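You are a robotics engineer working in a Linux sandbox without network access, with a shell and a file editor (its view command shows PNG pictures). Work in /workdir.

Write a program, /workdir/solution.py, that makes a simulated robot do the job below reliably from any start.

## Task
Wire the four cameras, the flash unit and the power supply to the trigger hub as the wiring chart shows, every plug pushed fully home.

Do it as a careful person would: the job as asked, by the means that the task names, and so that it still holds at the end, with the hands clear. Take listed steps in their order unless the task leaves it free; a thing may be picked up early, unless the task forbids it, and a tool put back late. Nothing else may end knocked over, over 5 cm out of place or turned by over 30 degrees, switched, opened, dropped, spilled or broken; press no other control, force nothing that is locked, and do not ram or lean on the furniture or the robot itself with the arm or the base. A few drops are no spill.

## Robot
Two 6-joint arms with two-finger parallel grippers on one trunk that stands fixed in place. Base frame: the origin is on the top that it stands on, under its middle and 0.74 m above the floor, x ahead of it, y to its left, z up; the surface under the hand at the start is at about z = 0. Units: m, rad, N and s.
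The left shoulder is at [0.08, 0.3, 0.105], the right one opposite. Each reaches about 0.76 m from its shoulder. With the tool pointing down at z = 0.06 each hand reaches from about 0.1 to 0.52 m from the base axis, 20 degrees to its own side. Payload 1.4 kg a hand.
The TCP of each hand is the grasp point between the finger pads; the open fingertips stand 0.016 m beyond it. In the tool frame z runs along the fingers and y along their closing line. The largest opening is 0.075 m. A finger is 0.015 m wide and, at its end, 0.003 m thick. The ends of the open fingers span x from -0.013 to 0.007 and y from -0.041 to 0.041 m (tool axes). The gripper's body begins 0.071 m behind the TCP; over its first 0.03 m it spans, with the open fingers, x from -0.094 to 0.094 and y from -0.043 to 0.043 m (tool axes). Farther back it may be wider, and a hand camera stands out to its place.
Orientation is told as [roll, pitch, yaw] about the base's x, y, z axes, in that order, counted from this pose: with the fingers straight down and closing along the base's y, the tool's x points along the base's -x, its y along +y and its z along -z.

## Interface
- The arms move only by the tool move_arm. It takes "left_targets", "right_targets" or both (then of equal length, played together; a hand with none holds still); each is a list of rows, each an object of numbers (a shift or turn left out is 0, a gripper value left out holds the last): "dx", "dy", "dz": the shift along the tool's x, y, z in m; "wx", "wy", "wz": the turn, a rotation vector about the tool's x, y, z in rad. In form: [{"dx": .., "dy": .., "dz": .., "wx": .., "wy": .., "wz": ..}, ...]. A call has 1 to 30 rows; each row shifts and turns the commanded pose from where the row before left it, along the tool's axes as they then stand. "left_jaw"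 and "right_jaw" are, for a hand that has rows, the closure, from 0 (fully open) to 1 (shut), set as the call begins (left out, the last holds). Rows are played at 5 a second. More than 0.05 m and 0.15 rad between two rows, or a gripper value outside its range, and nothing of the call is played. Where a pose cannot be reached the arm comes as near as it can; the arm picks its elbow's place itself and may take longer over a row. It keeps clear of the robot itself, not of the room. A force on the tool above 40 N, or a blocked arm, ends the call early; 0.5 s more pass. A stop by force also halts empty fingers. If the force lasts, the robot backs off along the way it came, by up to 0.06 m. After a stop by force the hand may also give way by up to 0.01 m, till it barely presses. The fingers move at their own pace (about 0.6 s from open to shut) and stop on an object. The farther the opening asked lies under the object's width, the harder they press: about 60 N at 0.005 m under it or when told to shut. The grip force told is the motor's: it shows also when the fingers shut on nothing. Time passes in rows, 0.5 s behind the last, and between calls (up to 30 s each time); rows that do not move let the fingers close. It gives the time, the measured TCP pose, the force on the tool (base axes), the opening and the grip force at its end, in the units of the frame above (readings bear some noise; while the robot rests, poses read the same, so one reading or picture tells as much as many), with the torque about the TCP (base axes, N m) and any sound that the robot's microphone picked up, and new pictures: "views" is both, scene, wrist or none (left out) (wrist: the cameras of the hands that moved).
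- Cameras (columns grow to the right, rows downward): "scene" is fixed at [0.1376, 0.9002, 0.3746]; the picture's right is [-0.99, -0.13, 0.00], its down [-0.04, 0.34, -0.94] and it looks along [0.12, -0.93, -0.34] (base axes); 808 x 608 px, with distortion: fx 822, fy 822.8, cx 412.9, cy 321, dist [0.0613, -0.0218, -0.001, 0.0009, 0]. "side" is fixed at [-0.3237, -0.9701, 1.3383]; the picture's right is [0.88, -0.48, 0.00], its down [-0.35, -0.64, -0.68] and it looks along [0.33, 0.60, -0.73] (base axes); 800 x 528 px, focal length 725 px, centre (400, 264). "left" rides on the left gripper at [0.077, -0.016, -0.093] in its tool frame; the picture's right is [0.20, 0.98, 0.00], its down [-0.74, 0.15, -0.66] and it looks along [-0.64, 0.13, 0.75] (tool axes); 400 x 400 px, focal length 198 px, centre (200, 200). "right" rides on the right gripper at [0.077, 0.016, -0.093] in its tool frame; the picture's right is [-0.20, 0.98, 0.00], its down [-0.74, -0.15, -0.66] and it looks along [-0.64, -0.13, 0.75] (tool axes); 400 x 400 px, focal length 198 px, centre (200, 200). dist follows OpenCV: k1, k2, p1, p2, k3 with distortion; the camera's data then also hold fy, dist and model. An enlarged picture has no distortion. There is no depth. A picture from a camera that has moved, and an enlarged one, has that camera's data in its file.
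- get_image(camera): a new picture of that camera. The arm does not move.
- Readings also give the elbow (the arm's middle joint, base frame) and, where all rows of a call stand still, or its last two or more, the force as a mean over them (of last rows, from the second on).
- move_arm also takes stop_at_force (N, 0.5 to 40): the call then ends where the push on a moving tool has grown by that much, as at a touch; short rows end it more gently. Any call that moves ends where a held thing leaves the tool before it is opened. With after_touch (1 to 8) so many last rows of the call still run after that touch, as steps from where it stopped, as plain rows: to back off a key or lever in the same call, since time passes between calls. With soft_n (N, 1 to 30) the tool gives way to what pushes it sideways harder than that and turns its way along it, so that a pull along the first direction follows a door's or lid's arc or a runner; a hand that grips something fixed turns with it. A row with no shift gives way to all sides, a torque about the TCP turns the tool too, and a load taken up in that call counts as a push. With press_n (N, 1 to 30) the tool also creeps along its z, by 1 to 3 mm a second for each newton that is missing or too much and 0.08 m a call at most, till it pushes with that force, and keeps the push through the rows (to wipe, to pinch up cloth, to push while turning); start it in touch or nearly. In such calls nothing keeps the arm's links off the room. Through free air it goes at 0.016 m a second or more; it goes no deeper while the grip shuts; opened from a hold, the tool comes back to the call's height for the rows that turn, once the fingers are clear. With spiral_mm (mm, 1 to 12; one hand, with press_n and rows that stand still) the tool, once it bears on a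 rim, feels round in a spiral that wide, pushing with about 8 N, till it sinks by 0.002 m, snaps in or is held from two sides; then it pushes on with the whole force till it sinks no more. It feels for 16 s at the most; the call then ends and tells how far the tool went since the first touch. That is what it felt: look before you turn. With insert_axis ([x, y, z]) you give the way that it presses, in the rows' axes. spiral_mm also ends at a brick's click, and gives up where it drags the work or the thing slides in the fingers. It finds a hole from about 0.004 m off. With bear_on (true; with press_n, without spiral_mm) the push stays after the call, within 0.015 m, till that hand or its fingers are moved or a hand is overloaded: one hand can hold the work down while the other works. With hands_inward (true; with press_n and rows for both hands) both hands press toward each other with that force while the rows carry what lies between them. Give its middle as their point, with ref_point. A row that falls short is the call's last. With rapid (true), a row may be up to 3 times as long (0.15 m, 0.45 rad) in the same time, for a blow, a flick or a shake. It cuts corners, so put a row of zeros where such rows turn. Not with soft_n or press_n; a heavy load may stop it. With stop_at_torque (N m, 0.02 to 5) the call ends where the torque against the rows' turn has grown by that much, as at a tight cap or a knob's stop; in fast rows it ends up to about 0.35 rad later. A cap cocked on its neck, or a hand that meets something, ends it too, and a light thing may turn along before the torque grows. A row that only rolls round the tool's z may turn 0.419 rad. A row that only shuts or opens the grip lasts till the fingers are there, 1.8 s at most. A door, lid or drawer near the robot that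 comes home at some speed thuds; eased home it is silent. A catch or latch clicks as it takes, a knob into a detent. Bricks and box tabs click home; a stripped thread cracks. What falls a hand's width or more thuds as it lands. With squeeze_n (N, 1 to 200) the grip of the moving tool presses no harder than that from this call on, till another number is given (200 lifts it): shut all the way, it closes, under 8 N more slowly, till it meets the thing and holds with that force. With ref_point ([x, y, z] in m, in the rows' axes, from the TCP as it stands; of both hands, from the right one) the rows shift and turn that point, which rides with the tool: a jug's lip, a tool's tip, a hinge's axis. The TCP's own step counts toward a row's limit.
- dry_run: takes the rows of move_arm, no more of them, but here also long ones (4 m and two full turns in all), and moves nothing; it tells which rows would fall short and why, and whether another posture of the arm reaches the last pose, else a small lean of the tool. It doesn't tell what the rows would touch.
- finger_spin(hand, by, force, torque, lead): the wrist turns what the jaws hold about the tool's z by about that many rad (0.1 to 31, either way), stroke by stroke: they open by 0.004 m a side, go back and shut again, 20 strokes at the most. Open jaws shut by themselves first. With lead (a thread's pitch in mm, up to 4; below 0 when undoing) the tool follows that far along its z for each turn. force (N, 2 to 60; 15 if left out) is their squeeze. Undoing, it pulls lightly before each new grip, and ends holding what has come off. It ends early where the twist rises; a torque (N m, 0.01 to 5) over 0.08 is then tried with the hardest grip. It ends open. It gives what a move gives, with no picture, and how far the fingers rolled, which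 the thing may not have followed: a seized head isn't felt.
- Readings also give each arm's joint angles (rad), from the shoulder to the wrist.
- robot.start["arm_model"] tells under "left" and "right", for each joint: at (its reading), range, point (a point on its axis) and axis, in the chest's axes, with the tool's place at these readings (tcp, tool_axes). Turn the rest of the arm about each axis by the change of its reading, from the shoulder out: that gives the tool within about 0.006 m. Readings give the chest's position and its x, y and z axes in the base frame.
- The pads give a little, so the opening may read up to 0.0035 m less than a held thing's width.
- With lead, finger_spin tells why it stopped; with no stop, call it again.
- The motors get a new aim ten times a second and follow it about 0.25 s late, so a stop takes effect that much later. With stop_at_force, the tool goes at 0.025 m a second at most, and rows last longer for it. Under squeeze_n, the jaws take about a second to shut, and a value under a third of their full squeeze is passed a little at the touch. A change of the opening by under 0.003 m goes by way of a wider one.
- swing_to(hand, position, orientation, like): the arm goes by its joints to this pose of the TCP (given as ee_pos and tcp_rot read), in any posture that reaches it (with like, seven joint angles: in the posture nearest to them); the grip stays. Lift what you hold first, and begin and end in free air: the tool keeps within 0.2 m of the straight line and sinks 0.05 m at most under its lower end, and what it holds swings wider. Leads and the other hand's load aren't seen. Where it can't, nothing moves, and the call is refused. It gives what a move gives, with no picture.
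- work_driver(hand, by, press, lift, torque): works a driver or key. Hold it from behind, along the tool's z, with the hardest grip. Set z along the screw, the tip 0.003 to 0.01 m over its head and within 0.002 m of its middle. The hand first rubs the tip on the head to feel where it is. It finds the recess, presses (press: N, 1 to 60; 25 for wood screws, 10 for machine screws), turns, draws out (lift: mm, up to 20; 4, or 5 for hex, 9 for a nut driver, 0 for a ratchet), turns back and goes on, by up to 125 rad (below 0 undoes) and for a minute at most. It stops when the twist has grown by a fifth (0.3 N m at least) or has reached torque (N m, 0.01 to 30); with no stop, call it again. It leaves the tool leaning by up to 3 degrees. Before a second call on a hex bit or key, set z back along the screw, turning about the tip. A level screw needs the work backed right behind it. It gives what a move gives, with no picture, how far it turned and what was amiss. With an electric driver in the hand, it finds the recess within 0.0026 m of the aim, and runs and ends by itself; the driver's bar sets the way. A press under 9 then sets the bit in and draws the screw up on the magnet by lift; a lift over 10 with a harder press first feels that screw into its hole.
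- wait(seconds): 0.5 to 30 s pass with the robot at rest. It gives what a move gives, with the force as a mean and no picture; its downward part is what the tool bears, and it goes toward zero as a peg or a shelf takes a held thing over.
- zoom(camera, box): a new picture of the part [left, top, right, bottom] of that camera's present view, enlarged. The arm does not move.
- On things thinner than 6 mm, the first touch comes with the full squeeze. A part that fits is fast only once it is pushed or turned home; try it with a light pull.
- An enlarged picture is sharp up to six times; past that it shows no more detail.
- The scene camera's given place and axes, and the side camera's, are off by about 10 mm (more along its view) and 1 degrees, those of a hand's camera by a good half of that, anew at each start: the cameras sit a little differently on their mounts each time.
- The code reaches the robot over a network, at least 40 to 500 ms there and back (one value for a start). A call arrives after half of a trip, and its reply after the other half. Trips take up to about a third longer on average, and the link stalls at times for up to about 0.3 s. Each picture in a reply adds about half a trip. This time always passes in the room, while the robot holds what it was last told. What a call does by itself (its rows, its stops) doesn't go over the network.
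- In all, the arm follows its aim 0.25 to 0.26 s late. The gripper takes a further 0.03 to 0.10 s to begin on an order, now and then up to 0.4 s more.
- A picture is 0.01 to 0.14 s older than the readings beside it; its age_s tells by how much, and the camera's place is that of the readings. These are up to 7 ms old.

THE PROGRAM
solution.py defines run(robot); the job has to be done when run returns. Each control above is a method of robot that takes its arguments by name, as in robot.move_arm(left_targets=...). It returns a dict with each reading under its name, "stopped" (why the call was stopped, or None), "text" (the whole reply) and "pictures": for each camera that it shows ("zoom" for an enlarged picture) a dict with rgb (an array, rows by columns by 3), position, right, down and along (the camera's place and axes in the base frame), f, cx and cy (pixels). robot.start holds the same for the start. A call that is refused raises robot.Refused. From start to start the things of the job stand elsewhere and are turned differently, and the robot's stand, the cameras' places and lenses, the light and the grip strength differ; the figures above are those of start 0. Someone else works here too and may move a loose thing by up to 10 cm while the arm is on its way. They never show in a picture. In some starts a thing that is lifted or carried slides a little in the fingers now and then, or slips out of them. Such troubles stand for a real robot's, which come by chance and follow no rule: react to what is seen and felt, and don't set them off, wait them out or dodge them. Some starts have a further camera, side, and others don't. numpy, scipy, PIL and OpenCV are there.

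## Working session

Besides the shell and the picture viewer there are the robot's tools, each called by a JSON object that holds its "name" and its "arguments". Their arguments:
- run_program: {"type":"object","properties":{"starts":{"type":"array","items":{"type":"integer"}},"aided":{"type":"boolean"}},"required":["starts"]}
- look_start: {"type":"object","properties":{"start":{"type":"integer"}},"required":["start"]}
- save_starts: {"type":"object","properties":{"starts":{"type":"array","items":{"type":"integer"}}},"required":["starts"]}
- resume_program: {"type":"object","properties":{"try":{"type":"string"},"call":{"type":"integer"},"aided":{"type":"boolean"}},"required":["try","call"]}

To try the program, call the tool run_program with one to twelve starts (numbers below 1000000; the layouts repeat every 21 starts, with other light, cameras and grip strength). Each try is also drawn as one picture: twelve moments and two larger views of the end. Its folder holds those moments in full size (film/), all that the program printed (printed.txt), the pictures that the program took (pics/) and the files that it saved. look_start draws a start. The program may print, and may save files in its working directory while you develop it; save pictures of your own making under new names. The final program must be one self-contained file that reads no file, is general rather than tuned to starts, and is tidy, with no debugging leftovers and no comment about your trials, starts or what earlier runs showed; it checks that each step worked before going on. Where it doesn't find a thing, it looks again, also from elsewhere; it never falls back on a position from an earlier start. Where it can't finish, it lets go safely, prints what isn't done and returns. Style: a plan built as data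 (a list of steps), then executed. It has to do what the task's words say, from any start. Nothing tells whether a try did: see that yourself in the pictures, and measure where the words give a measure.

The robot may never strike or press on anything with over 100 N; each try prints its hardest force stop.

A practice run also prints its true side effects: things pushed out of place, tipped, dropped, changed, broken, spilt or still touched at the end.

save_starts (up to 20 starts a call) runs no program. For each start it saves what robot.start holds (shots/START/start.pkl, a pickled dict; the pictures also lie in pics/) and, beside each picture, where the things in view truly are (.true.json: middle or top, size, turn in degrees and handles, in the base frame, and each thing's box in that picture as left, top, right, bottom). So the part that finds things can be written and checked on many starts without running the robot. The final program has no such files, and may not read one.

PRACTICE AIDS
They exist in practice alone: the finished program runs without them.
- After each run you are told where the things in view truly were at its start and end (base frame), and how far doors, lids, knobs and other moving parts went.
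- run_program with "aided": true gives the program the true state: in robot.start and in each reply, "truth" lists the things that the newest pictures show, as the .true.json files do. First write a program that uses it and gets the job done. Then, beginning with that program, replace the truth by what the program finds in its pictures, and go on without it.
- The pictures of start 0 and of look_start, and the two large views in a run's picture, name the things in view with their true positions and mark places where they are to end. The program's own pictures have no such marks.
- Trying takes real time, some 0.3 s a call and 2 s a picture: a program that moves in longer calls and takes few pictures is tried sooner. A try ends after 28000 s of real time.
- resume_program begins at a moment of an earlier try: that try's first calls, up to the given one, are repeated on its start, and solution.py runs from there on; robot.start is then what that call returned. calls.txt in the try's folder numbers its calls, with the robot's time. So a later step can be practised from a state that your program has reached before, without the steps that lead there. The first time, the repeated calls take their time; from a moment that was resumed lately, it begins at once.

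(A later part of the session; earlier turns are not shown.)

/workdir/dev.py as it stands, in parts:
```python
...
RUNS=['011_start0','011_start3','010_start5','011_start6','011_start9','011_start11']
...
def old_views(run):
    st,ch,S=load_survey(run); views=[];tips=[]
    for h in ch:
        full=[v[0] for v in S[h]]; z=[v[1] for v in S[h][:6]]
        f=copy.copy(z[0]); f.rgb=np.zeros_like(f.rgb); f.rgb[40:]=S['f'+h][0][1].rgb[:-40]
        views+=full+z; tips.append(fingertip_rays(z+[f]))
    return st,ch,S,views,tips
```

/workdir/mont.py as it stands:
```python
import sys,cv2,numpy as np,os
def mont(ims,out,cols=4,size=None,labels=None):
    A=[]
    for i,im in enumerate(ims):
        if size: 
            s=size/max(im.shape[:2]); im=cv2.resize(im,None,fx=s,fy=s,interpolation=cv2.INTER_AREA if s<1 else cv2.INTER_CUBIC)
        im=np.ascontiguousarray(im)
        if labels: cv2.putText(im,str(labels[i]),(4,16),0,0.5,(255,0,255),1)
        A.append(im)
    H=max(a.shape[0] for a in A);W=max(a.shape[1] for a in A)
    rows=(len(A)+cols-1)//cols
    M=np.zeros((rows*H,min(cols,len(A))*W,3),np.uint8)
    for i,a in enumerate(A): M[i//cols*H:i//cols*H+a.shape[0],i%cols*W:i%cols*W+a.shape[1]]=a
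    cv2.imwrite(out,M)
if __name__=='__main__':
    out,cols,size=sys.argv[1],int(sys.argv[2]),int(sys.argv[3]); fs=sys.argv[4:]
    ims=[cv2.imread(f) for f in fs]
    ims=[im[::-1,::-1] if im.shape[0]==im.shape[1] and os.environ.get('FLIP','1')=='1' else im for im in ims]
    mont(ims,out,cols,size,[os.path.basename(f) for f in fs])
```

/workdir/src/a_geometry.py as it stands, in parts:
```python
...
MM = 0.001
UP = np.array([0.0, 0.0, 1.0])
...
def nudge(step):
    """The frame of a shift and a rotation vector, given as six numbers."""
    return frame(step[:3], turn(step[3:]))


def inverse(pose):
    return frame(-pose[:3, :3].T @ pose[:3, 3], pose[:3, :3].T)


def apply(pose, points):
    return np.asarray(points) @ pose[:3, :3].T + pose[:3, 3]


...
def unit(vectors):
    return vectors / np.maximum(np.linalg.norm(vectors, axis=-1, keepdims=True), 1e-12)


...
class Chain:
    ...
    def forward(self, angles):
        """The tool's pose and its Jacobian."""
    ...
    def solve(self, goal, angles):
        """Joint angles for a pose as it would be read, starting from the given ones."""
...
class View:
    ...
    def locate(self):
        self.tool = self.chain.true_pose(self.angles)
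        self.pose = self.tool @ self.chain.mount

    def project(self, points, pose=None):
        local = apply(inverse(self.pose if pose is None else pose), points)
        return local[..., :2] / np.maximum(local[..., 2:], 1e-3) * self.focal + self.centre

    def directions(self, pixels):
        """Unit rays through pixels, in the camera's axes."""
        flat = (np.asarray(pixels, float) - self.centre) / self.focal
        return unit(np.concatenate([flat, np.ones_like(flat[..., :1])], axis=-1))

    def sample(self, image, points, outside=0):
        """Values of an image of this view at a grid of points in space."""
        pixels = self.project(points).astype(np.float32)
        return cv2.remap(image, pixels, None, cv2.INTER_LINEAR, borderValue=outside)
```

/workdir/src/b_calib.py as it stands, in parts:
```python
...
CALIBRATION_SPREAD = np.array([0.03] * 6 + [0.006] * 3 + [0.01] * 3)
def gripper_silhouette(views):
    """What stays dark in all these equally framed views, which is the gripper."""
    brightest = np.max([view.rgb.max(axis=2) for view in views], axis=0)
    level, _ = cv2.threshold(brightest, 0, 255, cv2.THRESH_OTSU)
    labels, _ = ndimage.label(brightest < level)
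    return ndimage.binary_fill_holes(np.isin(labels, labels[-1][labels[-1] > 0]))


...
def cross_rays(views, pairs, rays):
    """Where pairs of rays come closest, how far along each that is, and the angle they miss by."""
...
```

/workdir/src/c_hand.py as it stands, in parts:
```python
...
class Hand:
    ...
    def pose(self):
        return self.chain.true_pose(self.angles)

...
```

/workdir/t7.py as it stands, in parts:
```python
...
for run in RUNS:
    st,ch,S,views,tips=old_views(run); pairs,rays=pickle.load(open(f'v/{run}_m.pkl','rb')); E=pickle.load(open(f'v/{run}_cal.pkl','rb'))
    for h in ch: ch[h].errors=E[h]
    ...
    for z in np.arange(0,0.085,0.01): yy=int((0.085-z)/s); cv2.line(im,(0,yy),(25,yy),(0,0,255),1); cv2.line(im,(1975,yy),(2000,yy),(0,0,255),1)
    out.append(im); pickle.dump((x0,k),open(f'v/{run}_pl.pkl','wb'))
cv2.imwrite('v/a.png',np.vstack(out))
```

View /workdir/v/a.png

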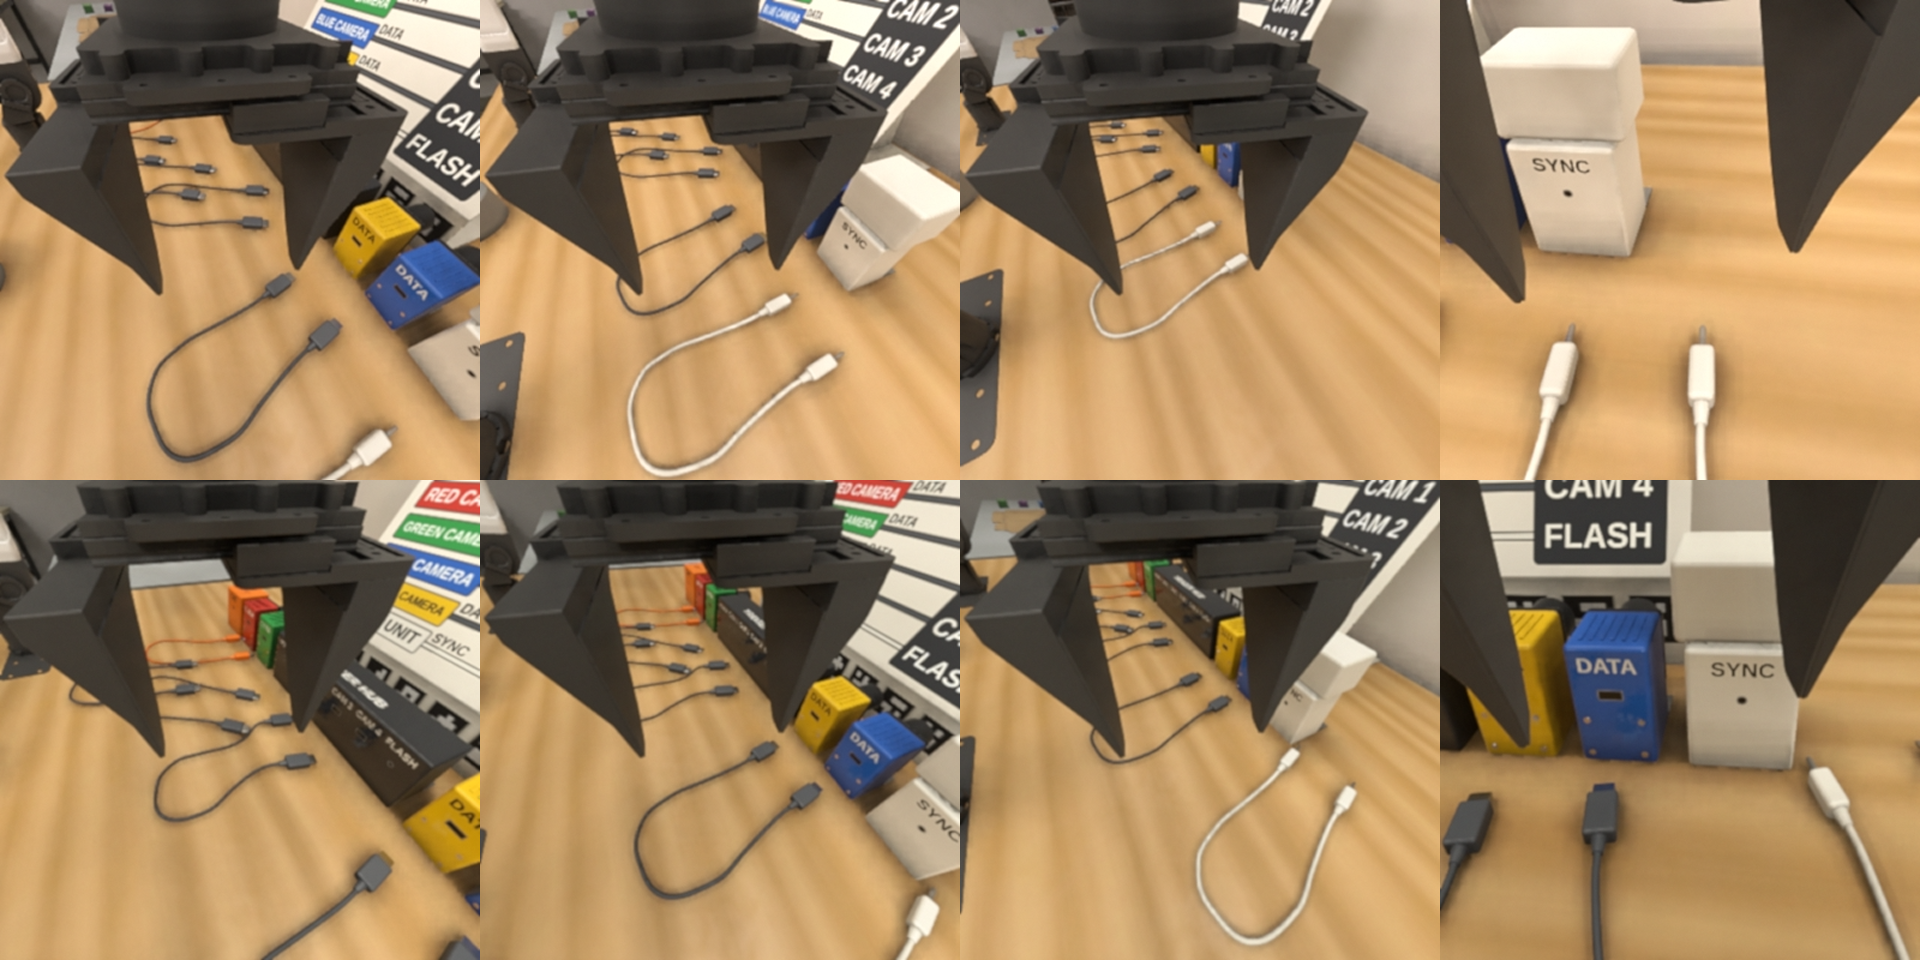

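```bash
cd /workdir && cat > t8.py <<'E'
from dev import *
LAY=[(299.3,'power'),(227.5,'data'),(165,'data'),(100,'power'),(60,'data'),(20,'data'),(-20,'data'),(-60,'data'),(-100,'sync'),(-165,'data'),(-227.5,'data'),(-299.3,'sync')]
HOLE={'data':(12.6,5.1),'power':(6.2,6.2),'sync':(4.1,4.1)}
def outline_kernels(kind,res):
    w,h=HOLE[kind]; n=int(9/res); U,V=np.meshgrid(np.arange(-n,n+1)*res,np.arange(-n,n+1)*res)
    d=np.maximum(abs(U)-w/2,abs(V)-h/2) if kind=='data' else np.hypot(U,V)-w/2
    gy,gx=np.gradient(np.tanh(d/0.35)); s=np.hypot(gx,gy).sum()
    if kind=='data': gx*=2; s=np.hypot(gx,gy).sum()
    return (gx/s).astype(np.float32),(gy/s).astype(np.float32)
def response(v,free,W,kind,res):
    g=cv2.GaussianBlur(np.log(v.sample(v.rgb,W).max(2).astype(np.float32)+15),(0,0),0.25/res); ok=v.sample(free,W)>0.99
    ok=ndimage.binary_erosion(ok,iterations=3,border_value=1)
    gy,gx=np.gradient(g,res); m=ok/(np.hypot(gx,gy)+0.15); kx,ky=outline_kernels(kind,res)
    return cv2.filter2D((gx*m).astype(np.float32),-1,kx)+cv2.filter2D((gy*m).astype(np.float32),-1,ky), cv2.filter2D(ok.astype(np.float32),-1,np.hypot(kx,ky))
if __name__=='__main__':
  ims=[]
  for run in RUNS:
    st,ch,S,views,tips=old_views(run); E=pickle.load(open(f'v/{run}_cal.pkl','rb')); x0,k=pickle.load(open(f'v/{run}_pl.pkl','rb'))
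    for h in ch: ch[h].errors=E[h]
    for v in views: v.locate()
    u=np.array([k,1,0])/np.hypot(k,1); RV=[]
    for hi,h in enumerate(ch):
      for g in([v[0] for v in S[h]],[v[1] for v in S[h][:6]]):
        free=(~ndimage.binary_dilation(gripper_silhouette(g),iterations=3)).astype(np.float32)
        RV+=[(v,free) for v in g[:6]]
    res=0.5; us=np.arange(450,-450,-res); zs=np.arange(65,25,-res); W=np.array([x0,0,0])+us[None,:,None]*MM*u+zs[:,None,None]*MM*UP
    R={kd:np.max([response(v,f,W,kd,res)[0] for v,f in RV if v.focal>300],0) for kd in HOLE}
    sc=sum(np.roll(ndimage.maximum_filter(R[kd],9),int(o/res),axis=1) for o,kd in LAY)/12; sc=ndimage.gaussian_filter(sc,3)
    i,j=np.unravel_index(sc.argmax(),sc.shape); print(run,us[j],zs[i],sc.max())
    obs=[]
    for n,(o,kd) in enumerate(LAY):
        c=np.array([x0,0,0])+(us[j]+o)*MM*u+zs[i]*MM*UP; a=np.arange(-80,81)*0.2; W=c-a[None,:,None]*MM*u-a[:,None,None]*MM*UP; row=[]
        for v,f in RV:
            d=c-v.pose[:3,3]; dist=np.linalg.norm(d)
            if v.focal<300 or dist>0.36 or d[0]/dist<0.5: continue
            r,vis=response(v,f,W,kd,0.2); r=r*(np.hypot(*np.meshgrid(a,a))<7); p=np.unravel_index(r.argmax(),r.shape)
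            if vis[p]<0.95: continue
            row.append(round(float(r.max()),2))
            if r.max()>0.4:
                obs.append((views.index(v),n,v.directions(v.project(W[p])),r.max()))
                if run==RUNS[0]: ims.append(v.sample(v.rgb,W-W[80,80]+W[p])[30:131,30:131,::-1])
        print('    ',o,kd,row)
    pickle.dump((obs,np.array([x0,0,0])+us[j]*MM*u+zs[i]*MM*UP,-k),open(f'v/{run}_so.pkl','wb'))
  mont(ims,'v/a.png',8,200)
E
rm v/a.png; time python t8.py
```

```text
011_start0 29.0 43.0 0.5792408
     299.3 power [0.79, 0.75]
     227.5 data [0.74, 0.77, 0.72]
     165 data [0.66, 0.66, 0.63]
     100 power [0.4, 0.57, 0.49]
     60 data [0.47, 0.57, 0.51]
     20 data [0.46, 0.62, 0.66, 0.57]
     -20 data [0.61]
     -60 data [0.64, 0.65]
     -100 sync [0.56]
     -165 data [0.76, 0.69, 0.8, 0.74]
     -227.5 data [0.67, 0.69, 0.64]
     -299.3 sync [0.76, 0.78, 0.75]
011_start3 49.0 45.0 0.6302133
     299.3 power [0.83, 0.8]
     227.5 data [0.79, 0.8, 0.77]
     165 data [0.77, 0.8, 0.73]
     100 power [0.55, 0.63, 0.66]
     60 data [0.62, 0.71, 0.6]
     20 data [0.65]
     -20 data [0.73, 0.71, 0.68]
     -60 data [0.74]
     -100 sync [0.68, 0.64, 0.54, 0.65]
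     -165 data [0.74, 0.79, 0.78]
     -227.5 data [0.71, 0.7, 0.65]
     -299.3 sync [0.8, 0.82, 0.79, 0.78]
010_start5 33.5 42.5 0.5276252
     299.3 power [0.77, 0.74]
     227.5 data [0.73, 0.75, 0.72]
     165 data [0.66, 0.67, 0.63]
     100 power [0.39, 0.53, 0.42]
     60 data [0.44, 0.64, 0.53, 0.69]
     20 data [0.55, 0.68]
     -20 data [0.72]
     -60 data [0.6, 0.62, 0.74, 0.69]
     -100 sync [0.52, 0.62, 0.66]
     -165 data [0.74, 0.79, 0.79, 0.8]
     -227.5 data [0.76, 0.76, 0.72]
     -299.3 sync [0.83, 0.84, 0.82]
011_start6 40.0 47.5 0.6121246
     299.3 power [0.76, 0.76]
     227.5 data [0.73, 0.77, 0.71]
     165 data [0.66, 0.7, 0.64]
     100 power [0.4, 0.59, 0.49]
     60 data [0.48, 0.6]
     20 data [0.69]
     -20 data [0.66, 0.71, 0.75]
     -60 data [0.67, 0.72, 0.74]
     -100 sync [0.56]
     -165 data [0.8, 0.8]
     -227.5 data [0.75, 0.73, 0.74]
     -299.3 sync [0.84, 0.8, 0.84]
011_start9 -51.0 44.5 0.567216
     299.3 power [0.78]
     227.5 data [0.73, 0.77, 0.73]
     165 data [0.69, 0.71, 0.59]
     100 power [0.46]
     60 data [0.7, 0.75, 0.57, 0.57]
     20 data [0.69, 0.53]
     -20 data [0.66, 0.36, 0.54]
     -60 data [0.47, 0.57, 0.45]
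     -100 sync [0.35, 0.49, 0.3]
     -165 data [0.73, 0.69]
     -227.5 data [0.65, 0.65, 0.69, 0.6]
     -299.3 sync [0.77, 0.73]
011_start11 35.0 46.5 0.6032051
     299.3 power [0.79, 0.76]
     227.5 data [0.74, 0.79, 0.73]
     165 data [0.69, 0.69, 0.7]
     100 power [0.42, 0.57, 0.51]
     60 data [0.48, 0.62, 0.6]
     20 data [0.62]
     -20 data [0.69, 0.68, 0.72]
     -60 data [0.67, 0.67]
     -100 sync [0.6, 0.15, 0.15]
     -165 data [0.74, 0.79, 0.78]
     -227.5 data [0.68, 0.73, 0.7]
     -299.3 sync [0.8, 0.82, 0.79]
real	0m31.434s
user	0m31.091s
sys	0m0.829s
```

View /workdir/v/a.png

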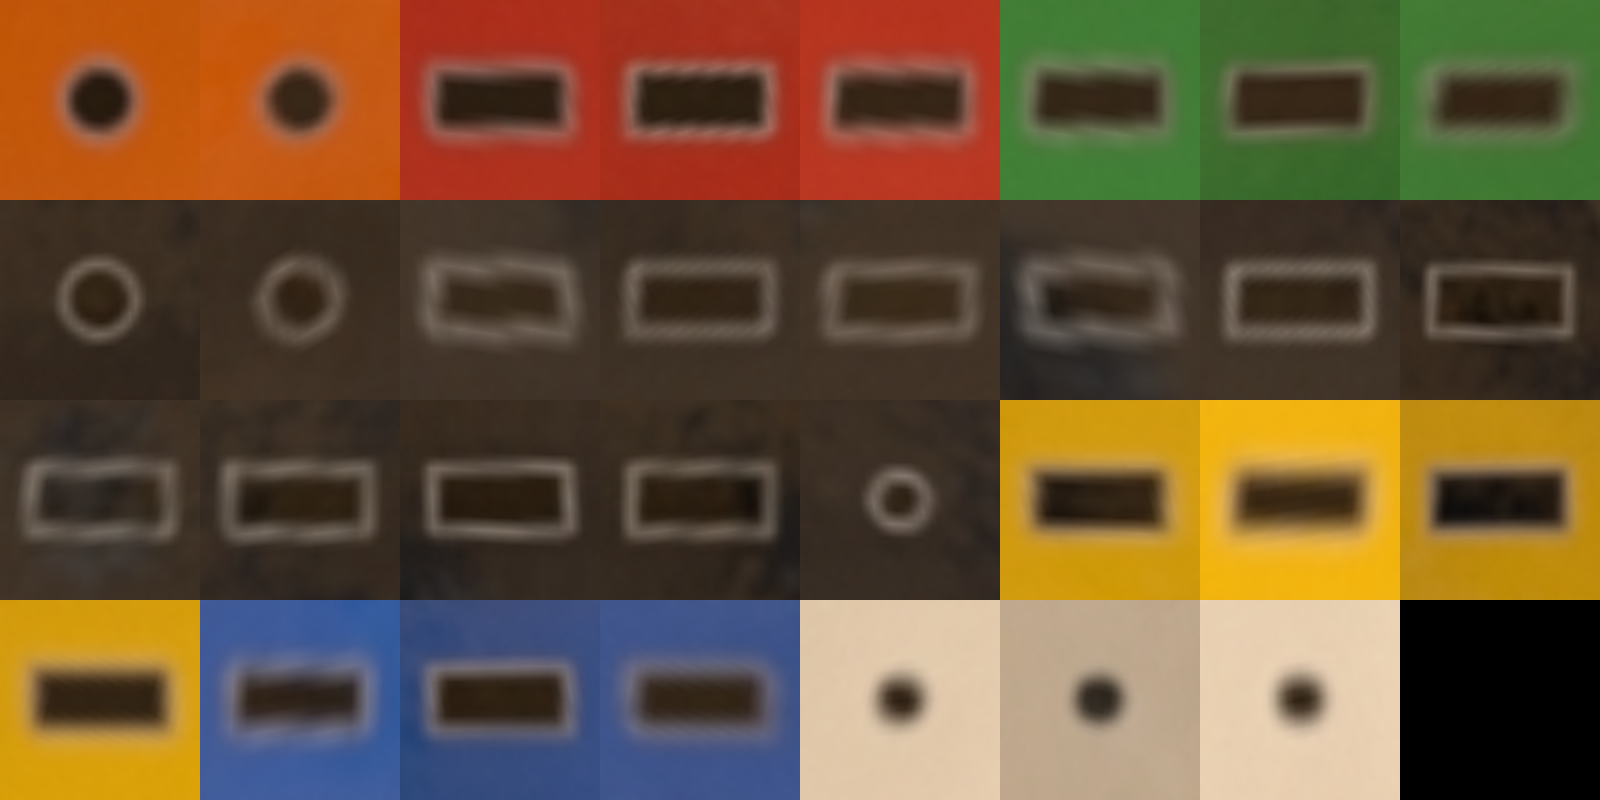

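```bash
cd /workdir && cat > t9.py <<'E'
from dev import *
from t8 import LAY
from scipy.sparse import lil_matrix
D=[]
rng=np.random.default_rng(0)
for run in RUNS:
    st,ch,S,views,tips=old_views(run); E=pickle.load(open(f'v/{run}_cal.pkl','rb')); pairs,rays=pickle.load(open(f'v/{run}_m.pkl','rb')); obs,c,yaw=pickle.load(open(f'v/{run}_so.pkl','rb'))
    for h in ch: ch[h].errors=E[h]
    for v in views: v.locate()
    X,r,miss=cross_rays(views,pairs,rays); keep=(abs(miss)<0.012)&(r.min(1)>0.05)&(r.max(1)<0.9); pairs,rays=pairs[keep],rays[keep]
    _,inv,cnt=np.unique(pairs,axis=0,return_inverse=True,return_counts=True); keep=rng.random(len(pairs))<8/cnt[inv.ravel()]; pairs,rays=pairs[keep],rays[keep]
    d=dict(pairs=pairs,rays=rays,tips=np.array(tips),E=np.array([E['left'],E['right']]),lens=np.array([c_.lens for c_ in ch.values()]),c=c,yaw=yaw)
    d['arm']=np.array([int(v.chain is ch['right']) for v in views]); d['T']=np.array([v.tool for v in views]); d['J']=np.array([v.chain.forward(v.angles+v.chain.offsets)[1] for v in views]); d['lag']=np.array([np.clip(v.lag/0.004,-1,1) for v in views])
    # gravity proxy: 1.5 kg at wrist area + link
    G=[]
    for v,J in zip(views,d['J']):
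        p=apply(v.tool,[0.01,0,-0.12])-v.tool[:3,3]; G.append(J.T@np.r_[0,0,-10,np.cross(p,[0,0,-10])])
    d['G']=np.array(G); d['ov']=np.array([o[0] for o in obs]); d['on']=np.array([o[1] for o in obs]); d['od']=np.array([o[2] for o in obs]); D.append(d)
pickle.dump(D,open('v/D.pkl','wb'))
print([len(d['pairs']) for d in D],D[0]['G'][:10])
E
python t9.py; cat > t10.py <<'E'
from dev import *
from t8 import LAY
from scipy.sparse import lil_matrix
D=pickle.load(open('v/D.pkl','rb')); L0=np.array([l[0] for l in LAY])*MM
NG=1+2+3+6+6+12; NR=24+12+5
def rv(w): return Rotation.from_rotvec(w).as_matrix()
def one(d,g,u,use,show=False):
    f=g[0]; pp=g[1:3]; F=np.array([2,2.5,16])*MM+g[3:6]; sag=g[6:12]; bl=g[12:18]; lay=L0+g[18:30]
    e=u[:24].reshape(2,12); base=u[24:36].reshape(2,6); a=d['arm']
    dq=(e[:,:6]-d['E'][:,:6])[a]+sag*d['G']-bl*d['lag']; tw=np.einsum('nij,nj->ni',d['J'],dq)
    R=rv(tw[:,3:])@d['T'][:,:3,:3]; p=d['T'][:,:3,3]+tw[:,:3]
    B=rv(base[:,3:])[a]; o=np.array([[0.08,0.3,0],[0.08,-0.3,0]])[a]; R=B@R; p=np.einsum('nij,nj->ni',B,p-o)+o+base[a,:3]
    M=np.array([d['lens'][i]@nudge(e[i,6:]) for i in(0,1)]); C=p+np.einsum('nij,nj->ni',R,M[a,:3,3]); CR=R@M[a,:3,:3]
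    def fix(r): n=r[...,:2]/r[...,2:]*(1+f)+pp; return unit(np.concatenate([n,np.ones_like(n[...,:1])],-1))
    rays=np.einsum('nkij,nkj->nki',CR[d['pairs']],fix(d['rays'])); b=C[d['pairs'][:,1]]-C[d['pairs'][:,0]]
    miss=np.sum(b*np.cross(rays[:,0],rays[:,1]),1)/np.linalg.norm(np.cross(b[:,None],rays),axis=(1,2))
    ends=np.array([F*(1,s,1)+(0,s*0.0375,0) for s in(-1,1)]); tp=np.array([unit(apply(inverse(M[i]),ends)) for i in(0,1)])-fix(d['tips'])
    rig=u[36:]; P=d['c']+rig[:3]+lay[d['on'],None]*(rv([rig[4],0,d['yaw']+rig[3]])[:,1])
    so=np.cross(unit(P-C[d['ov']]),np.einsum('nij,nj->ni',CR[d['ov']],fix(d['od'])))
    if show: return np.median(abs(miss))*1000,np.sqrt((so**2).sum(1).mean())*1000,np.sqrt((tp**2).mean())*1000
    return np.concatenate([np.sign(miss)*np.sqrt(np.log1p((miss/0.002)**2))*0.7,so.ravel()/0.0015,tp.ravel()/0.0007,(e/CALIBRATION_SPREAD).ravel(),(base/use['base']).ravel(),rig/0.05])
def fit(name,f=1e-6,pp=1e-6,sag=1e-6,bl=1e-6,bt=1e-6,br=1e-6,lay=0.0005):
    use={'base':np.array([bt]*3+[br]*3)}; gp=np.r_[f,pp,pp,0.003,0.003,0.0005,[sag]*6,[bl]*6,[lay]*12]
    x=np.concatenate([np.zeros(NG)]+[np.r_[d['E'].ravel(),np.zeros(17)] for d in D])
    for it in range(8):
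        H=np.zeros((len(x),)*2); b=np.zeros(len(x)); H[:NG,:NG]=np.diag(1/gp**2); b[:NG]=-x[:NG]/gp**2; cost=np.sum((x[:NG]/gp)**2)
        for i,d in enumerate(D):
            ix=np.r_[np.arange(NG),NG+i*NR+np.arange(NR)]; y=x[ix]; r=one(d,y[:NG],y[NG:],use); cost+=r@r
            J=np.array([(one(d,*np.split(y+1e-7*np.eye(len(y))[k],[NG]),use)-r)/1e-7 for k in range(len(y))]).T
            n=len(d['pairs']); w=np.ones(len(r)); m=np.sqrt(np.expm1((r[:n]/0.7)**2))+1e-9
            # IRLS form
            dm=0.7*m/(1+m*m)/np.sqrt(np.log1p(m*m)); ww=0.7/np.sqrt(1+m*m); J[:n]*=(ww/dm)[:,None]; r=r.copy(); r[:n]=np.sign(r[:n])*m*ww
            H[np.ix_(ix,ix)]+=J.T@J; b[ix]-=J.T@r
        x+=np.linalg.solve(H,b)
    g=x[:NG]; U=x[NG:].reshape(-1,NR)
    print(name,'cost',round(cost),np.mean([one(d,g,u,use,True) for d,u in zip(D,U)],0),'f%',round(g[0]*100,2),'pp px',g[1:3]*198,'tip',g[3:6]*1000,'sag',g[6:12]*1000,'bl',g[12:18]*1000)
    return g,U
if __name__=='__main__':
    fit('plain'); fit('f',f=0.02); fit('pp',pp=0.01); fit('sag',sag=0.01); fit('bl',bl=0.003); fit('bt',bt=0.01); fit('bt+br',bt=0.01,br=0.02)
    g,U=fit('all',f=0.02,pp=0.01,sag=0.01,bl=0.003,bt=0.01); print('lay',L0*1000+g[18:]*1000)
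    for d,u in zip(D,U): print('base',u[24:27]*1000,u[30:33]*1000,'mount',u[6:9]*1000,u[18:21]*1000,'rig z',round((d['c'][2]+u[38])*1000,1),'roll',round(np.degrees(u[40]),2))
E
time python t10.py
```

```text
[1683, 1659, 1732, 1524, 1551, 1625] [[ 0.    2.27  2.34 -0.18 -0.2   0.  ]
 [ 0.    1.84  2.53  0.04  0.11 -0.01]
 [ 0.    1.91  2.44  0.01 -0.03  0.  ]
 [ 0.    2.61  2.39 -0.1   0.11  0.09]
 [ 0.    2.91  2.69  0.17  0.37 -0.1 ]
 [ 0.    3.22  2.54  0.05  0.09 -0.  ]
 [ 0.    3.19  2.06 -0.45 -0.23 -0.  ]
 [ 0.    2.48  2.12 -0.4  -0.35 -0.  ]
 [ 0.    2.05  2.32 -0.2  -0.49  0.01]
 [ 0.    2.28  2.56  0.04 -0.53  0.01]]
plain cost 3972 [1.39 2.07 0.27] f% 0.0 pp px [-0.  0.] tip [ 0.89  0.72 -1.21] sag [0. 0. 0. 0. 0. 0.] bl [ 0. -0.  0.  0. -0. -0.]
f cost 3955 [1.39 2.04 0.28] f% 0.62 pp px [-0.  0.] tip [ 0.68  0.58 -1.11] sag [0. 0. 0. 0. 0. 0.] bl [ 0. -0.  0.  0. -0. -0.]
pp cost 3956 [1.39 2.03 0.27] f% 0.0 pp px [-0.21  0.68] tip [ 0.95  0.74 -1.14] sag [0. 0. 0. 0. 0. 0.] bl [ 0. -0.  0.  0. -0. -0.]
sag cost 3262 [1.08 1.39 0.26] f% 0.0 pp px [-0. -0.] tip [ 2.04  0.49 -0.59] sag [ 0.    4.15  3.52 -2.16 13.62 15.1 ] bl [ 0. -0. -0.  0.  0.  0.]
bl cost 3238 [1.11 1.51 0.36] f% 0.0 pp px [-0.  0.] tip [ 3.19 -0.36 -1.48] sag [ 0.  0.  0.  0. -0.  0.] bl [ 2.77  0.46  0.93  1.83  1.38 -0.38]
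bt cost 3877 [1.36 2.   0.25] f% 0.0 pp px [-0.  0.] tip [ 0.8   0.77 -1.02] sag [0. 0. 0. 0. 0. 0.] bl [ 0. -0.  0.  0. -0. -0.]
bt+br cost 3873 [1.35 2.09 0.24] f% 0.0 pp px [-0.  0.] tip [ 0.89  0.71 -1.12] sag [0. 0. 0. 0. 0. 0.] bl [ 0. -0.  0.  0. -0. -0.]
all cost 2789 [0.91 1.   0.31] f% 0.02 pp px [-0.02 -0.4 ] tip [ 3.69 -0.37 -0.31] sag [0.   3.36 0.62 6.89 9.7  9.17] bl [ 2.45  0.23 -0.09  0.64  1.56  1.45]
lay [ 300.3   228.06  164.95   99.93   59.88   19.98  -20.05  -59.82  -99.86 -164.97 -228.11 -300.28]
base [-2.63  0.57  2.38] [ 2.76 -0.63 -2.16] mount [0.41 5.24 1.81] [-4.53  6.51 -4.1 ] rig z 46.5 roll 0.05
base [ 6.4  -3.34 -2.59] [-6.49  3.68  2.8 ] mount [-1.69  2.97  2.27] [-2.31 -3.84 -5.8 ] rig z 46.7 roll -0.03
base [-0.87  0.56 -0.49] [ 0.97 -0.51  0.78] mount [-0.09  2.96 -7.2 ] [0.16 0.72 2.78] rig z 44.3 roll -0.52
base [-1.24  1.33  1.74] [ 1.38 -1.32 -1.59] mount [-1.33 -0.2  -7.06] [ 2.63 -0.7  -7.7 ] rig z 50.6 roll -0.05
base [ 2.54  0.23 -1.6 ] [-2.46 -0.03  1.89] mount [-1.52  3.7  -6.3 ] [-3.66 -4.15 -2.52] rig z 45.2 roll -0.09
base [-0.23 -0.9  -0.43] [0.33 0.9  0.67] mount [2.77 3.89 6.02] [-2.43 -0.81  4.27] rig z 49.2 roll -0.05
real	0m51.325s
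user	1m32.076s
sys	0m0.280s
```

```bash
cd /workdir && cat > t11.py <<'E'
from t10 import *
import t10
t10.L0[:]=np.array([300,228,165,100,60,20,-20,-60,-100,-165,-228,-300])*MM
def rep(g,U):
    for d,u in zip(D,U): print('   base',u[24:27]*1000,'mount',u[6:9]*1000,u[18:21]*1000,'off',np.degrees(u[:6]),np.degrees(u[12:18]),'rig z',round((d['c'][2]+u[38])*1000,1),'roll',round(np.degrees(u[40]),2))
rep(*fit('sag+bl',sag=0.01,bl=0.003,lay=1e-5))
rep(*fit('sag+bl+bt',sag=0.01,bl=0.003,bt=0.005,lay=1e-5))
for d in D: d['G0']=d['G'].copy(); d['G'][:,3:]=np.tanh(d['G0'][:,3:]/0.2)*0.2+d['G0'][:,3:]*0.5
rep(*fit('tanh',sag=0.01,bl=0.003,lay=1e-5))
E
time python t11.py
```

```text
sag+bl cost 2915 [0.95 1.34 0.34] f% 0.0 pp px [-0. -0.] tip [ 3.95 -0.47 -0.26] sag [ 0.    3.27  0.86  6.72 10.9   7.6 ] bl [ 2.53  0.27 -0.01  0.62  1.72  1.63]
   base [-0.  0.  0.] mount [0.49 5.04 2.05] [-4.64  6.13 -3.96] off [ 1.49  0.   -0.18 -1.8  -1.11 -1.93] [-1.45  0.11  0.4   2.42  0.22 -0.21] rig z 45.5 roll -0.06
   base [ 0. -0. -0.] mount [-1.62  2.73  2.46] [-2.43 -4.07 -5.5 ] off [-0.92 -0.31  0.18  1.9   0.4  -0.84] [ 2.11 -0.99  0.46 -2.31  1.37 -1.82] rig z 47.7 roll 0.12
   base [-0.  0. -0.] mount [-0.05  2.72 -7.05] [0.1  0.46 2.96] off [-0.13  0.13  0.09 -4.83 -2.95 -1.75] [-1.03  0.21 -0.47 -1.55  1.1   3.65] rig z 43.2 roll -0.51
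   base [-0.  0.  0.] mount [-1.31 -0.48 -6.79] [ 2.57 -1.   -7.55] off [ 0.62 -0.63 -0.1  -0.01  1.33  2.31] [-0.33 -0.35 -0.29  1.31  0.27  3.99] rig z 49.5 roll -0.15
   base [ 0. -0. -0.] mount [-1.39  3.42 -6.13] [-3.76 -4.37 -2.31] off [-1.1  -0.08  0.35 -0.29  0.41  0.64] [ 1.09  0.18 -0.39 -2.69 -0.3   0.71] rig z 44.2 roll 0.0
   base [-0. -0. -0.] mount [2.82 3.62 6.22] [-2.5  -1.05  4.47] off [ 0.49 -0.39  0.06  1.47 -0.63  0.26] [-0.11 -0.34  0.19  2.55  0.86 -0.49] rig z 49.0 roll 0.0
sag+bl+bt cost 2804 [0.93 1.09 0.32] f% 0.0 pp px [-0. -0.] tip [ 3.94 -0.46 -0.25] sag [ 0.    3.37  0.27  7.26 10.29  8.21] bl [ 2.5   0.22 -0.02  0.6   1.63  1.51]
   base [-1.39  0.6   2.4 ] mount [0.44 4.92 1.98] [-4.55  6.17 -3.93] off [ 1.36  0.11  0.11 -2.   -1.08 -1.83] [-1.15 -0.15  0.26  2.7   0.17 -0.25] rig z 46.0 roll 0.06
   base [ 2.2  -3.29 -2.66] mount [-1.67  2.67  2.45] [-2.37 -4.16 -5.63] off [-1.07 -0.26 -0.03  2.15  0.37 -1.04] [ 1.31 -0.5   0.67 -2.57  1.43 -1.85] rig z 46.4 roll -0.03
   base [-0.49  0.59 -0.5 ] mount [-0.07  2.65 -7.05] [0.12 0.39 2.95] off [-0.14  0.01  0.12 -4.73 -2.95 -1.74] [-0.82  0.13 -0.28 -1.6   1.12  3.7 ] rig z 43.8 roll -0.53
   base [-0.62  1.43  1.73] mount [-1.29 -0.51 -6.87] [ 2.59 -1.02 -7.52] off [ 0.8  -0.68  0.2  -0.18  1.37  2.43] [-0.05 -0.7  -0.19  1.39  0.27  4.02] rig z 50.2 roll -0.04
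   base [ 1.22  0.17 -1.78] mount [-1.49  3.38 -6.12] [-3.71 -4.44 -2.35] off [-0.9  -0.26  0.22 -0.03  0.37  0.62] [ 0.92  0.29 -0.21 -2.8  -0.29  0.74] rig z 44.7 roll -0.1
   base [-0.24 -0.79 -0.39] mount [2.78 3.55 6.2 ] [-2.48 -1.12  4.43] off [ 0.31 -0.39  0.09  1.53 -0.63  0.22] [-0.16 -0.25  0.24  2.57  0.87 -0.52] rig z 48.9 roll -0.03
tanh cost 2923 [0.95 1.32 0.33] f% 0.0 pp px [-0. -0.] tip [ 3.74 -0.44 -0.65] sag [ 0.    3.18  4.24  0.73 10.59  8.82] bl [ 2.34  0.09 -0.01  0.63  1.91  1.3 ]
   base [-0.  0.  0.] mount [0.41 5.37 1.77] [-4.55  6.46 -4.25] off [ 1.49  0.01 -0.77 -1.7  -1.09 -1.94] [-1.46  0.1  -0.14  2.46  0.22 -0.23] rig z 46.6 roll -0.05
   base [ 0. -0. -0.] mount [-1.7   3.06  2.18] [-2.33 -3.71 -5.75] off [-0.93 -0.3  -0.37  1.95  0.41 -0.86] [ 2.11 -0.99 -0.11 -2.25  1.38 -1.85] rig z 48.8 roll 0.12
   base [-0.  0. -0.] mount [-0.13  3.05 -7.28] [0.19 0.77 2.71] off [-0.11  0.14 -0.51 -4.72 -2.94 -1.74] [-1.05  0.22 -1.06 -1.45  1.11  3.63] rig z 44.3 roll -0.5
   base [-0.  0.  0.] mount [-1.39 -0.17 -7.07] [ 2.63 -0.68 -7.82] off [ 0.62 -0.63 -0.67  0.07  1.34  2.3 ] [-0.34 -0.35 -0.84  1.36  0.28  3.99] rig z 50.5 roll -0.14
   base [ 0.  0. -0.] mount [-1.48  3.76 -6.4 ] [-3.69 -4.07 -2.56] off [-1.09 -0.09 -0.2  -0.24  0.42  0.64] [ 1.09  0.2  -0.99 -2.58 -0.28  0.71] rig z 45.3 roll -0.02
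   base [-0. -0. -0.] mount [2.77 3.96 5.93] [-2.42 -0.73  4.17] off [ 0.49 -0.39 -0.47  1.5  -0.62  0.26] [-0.11 -0.33 -0.37  2.6   0.87 -0.5 ] rig z 50.0 roll -0.0
real	0m30.770s
user	0m44.819s
sys	0m0.346s
```

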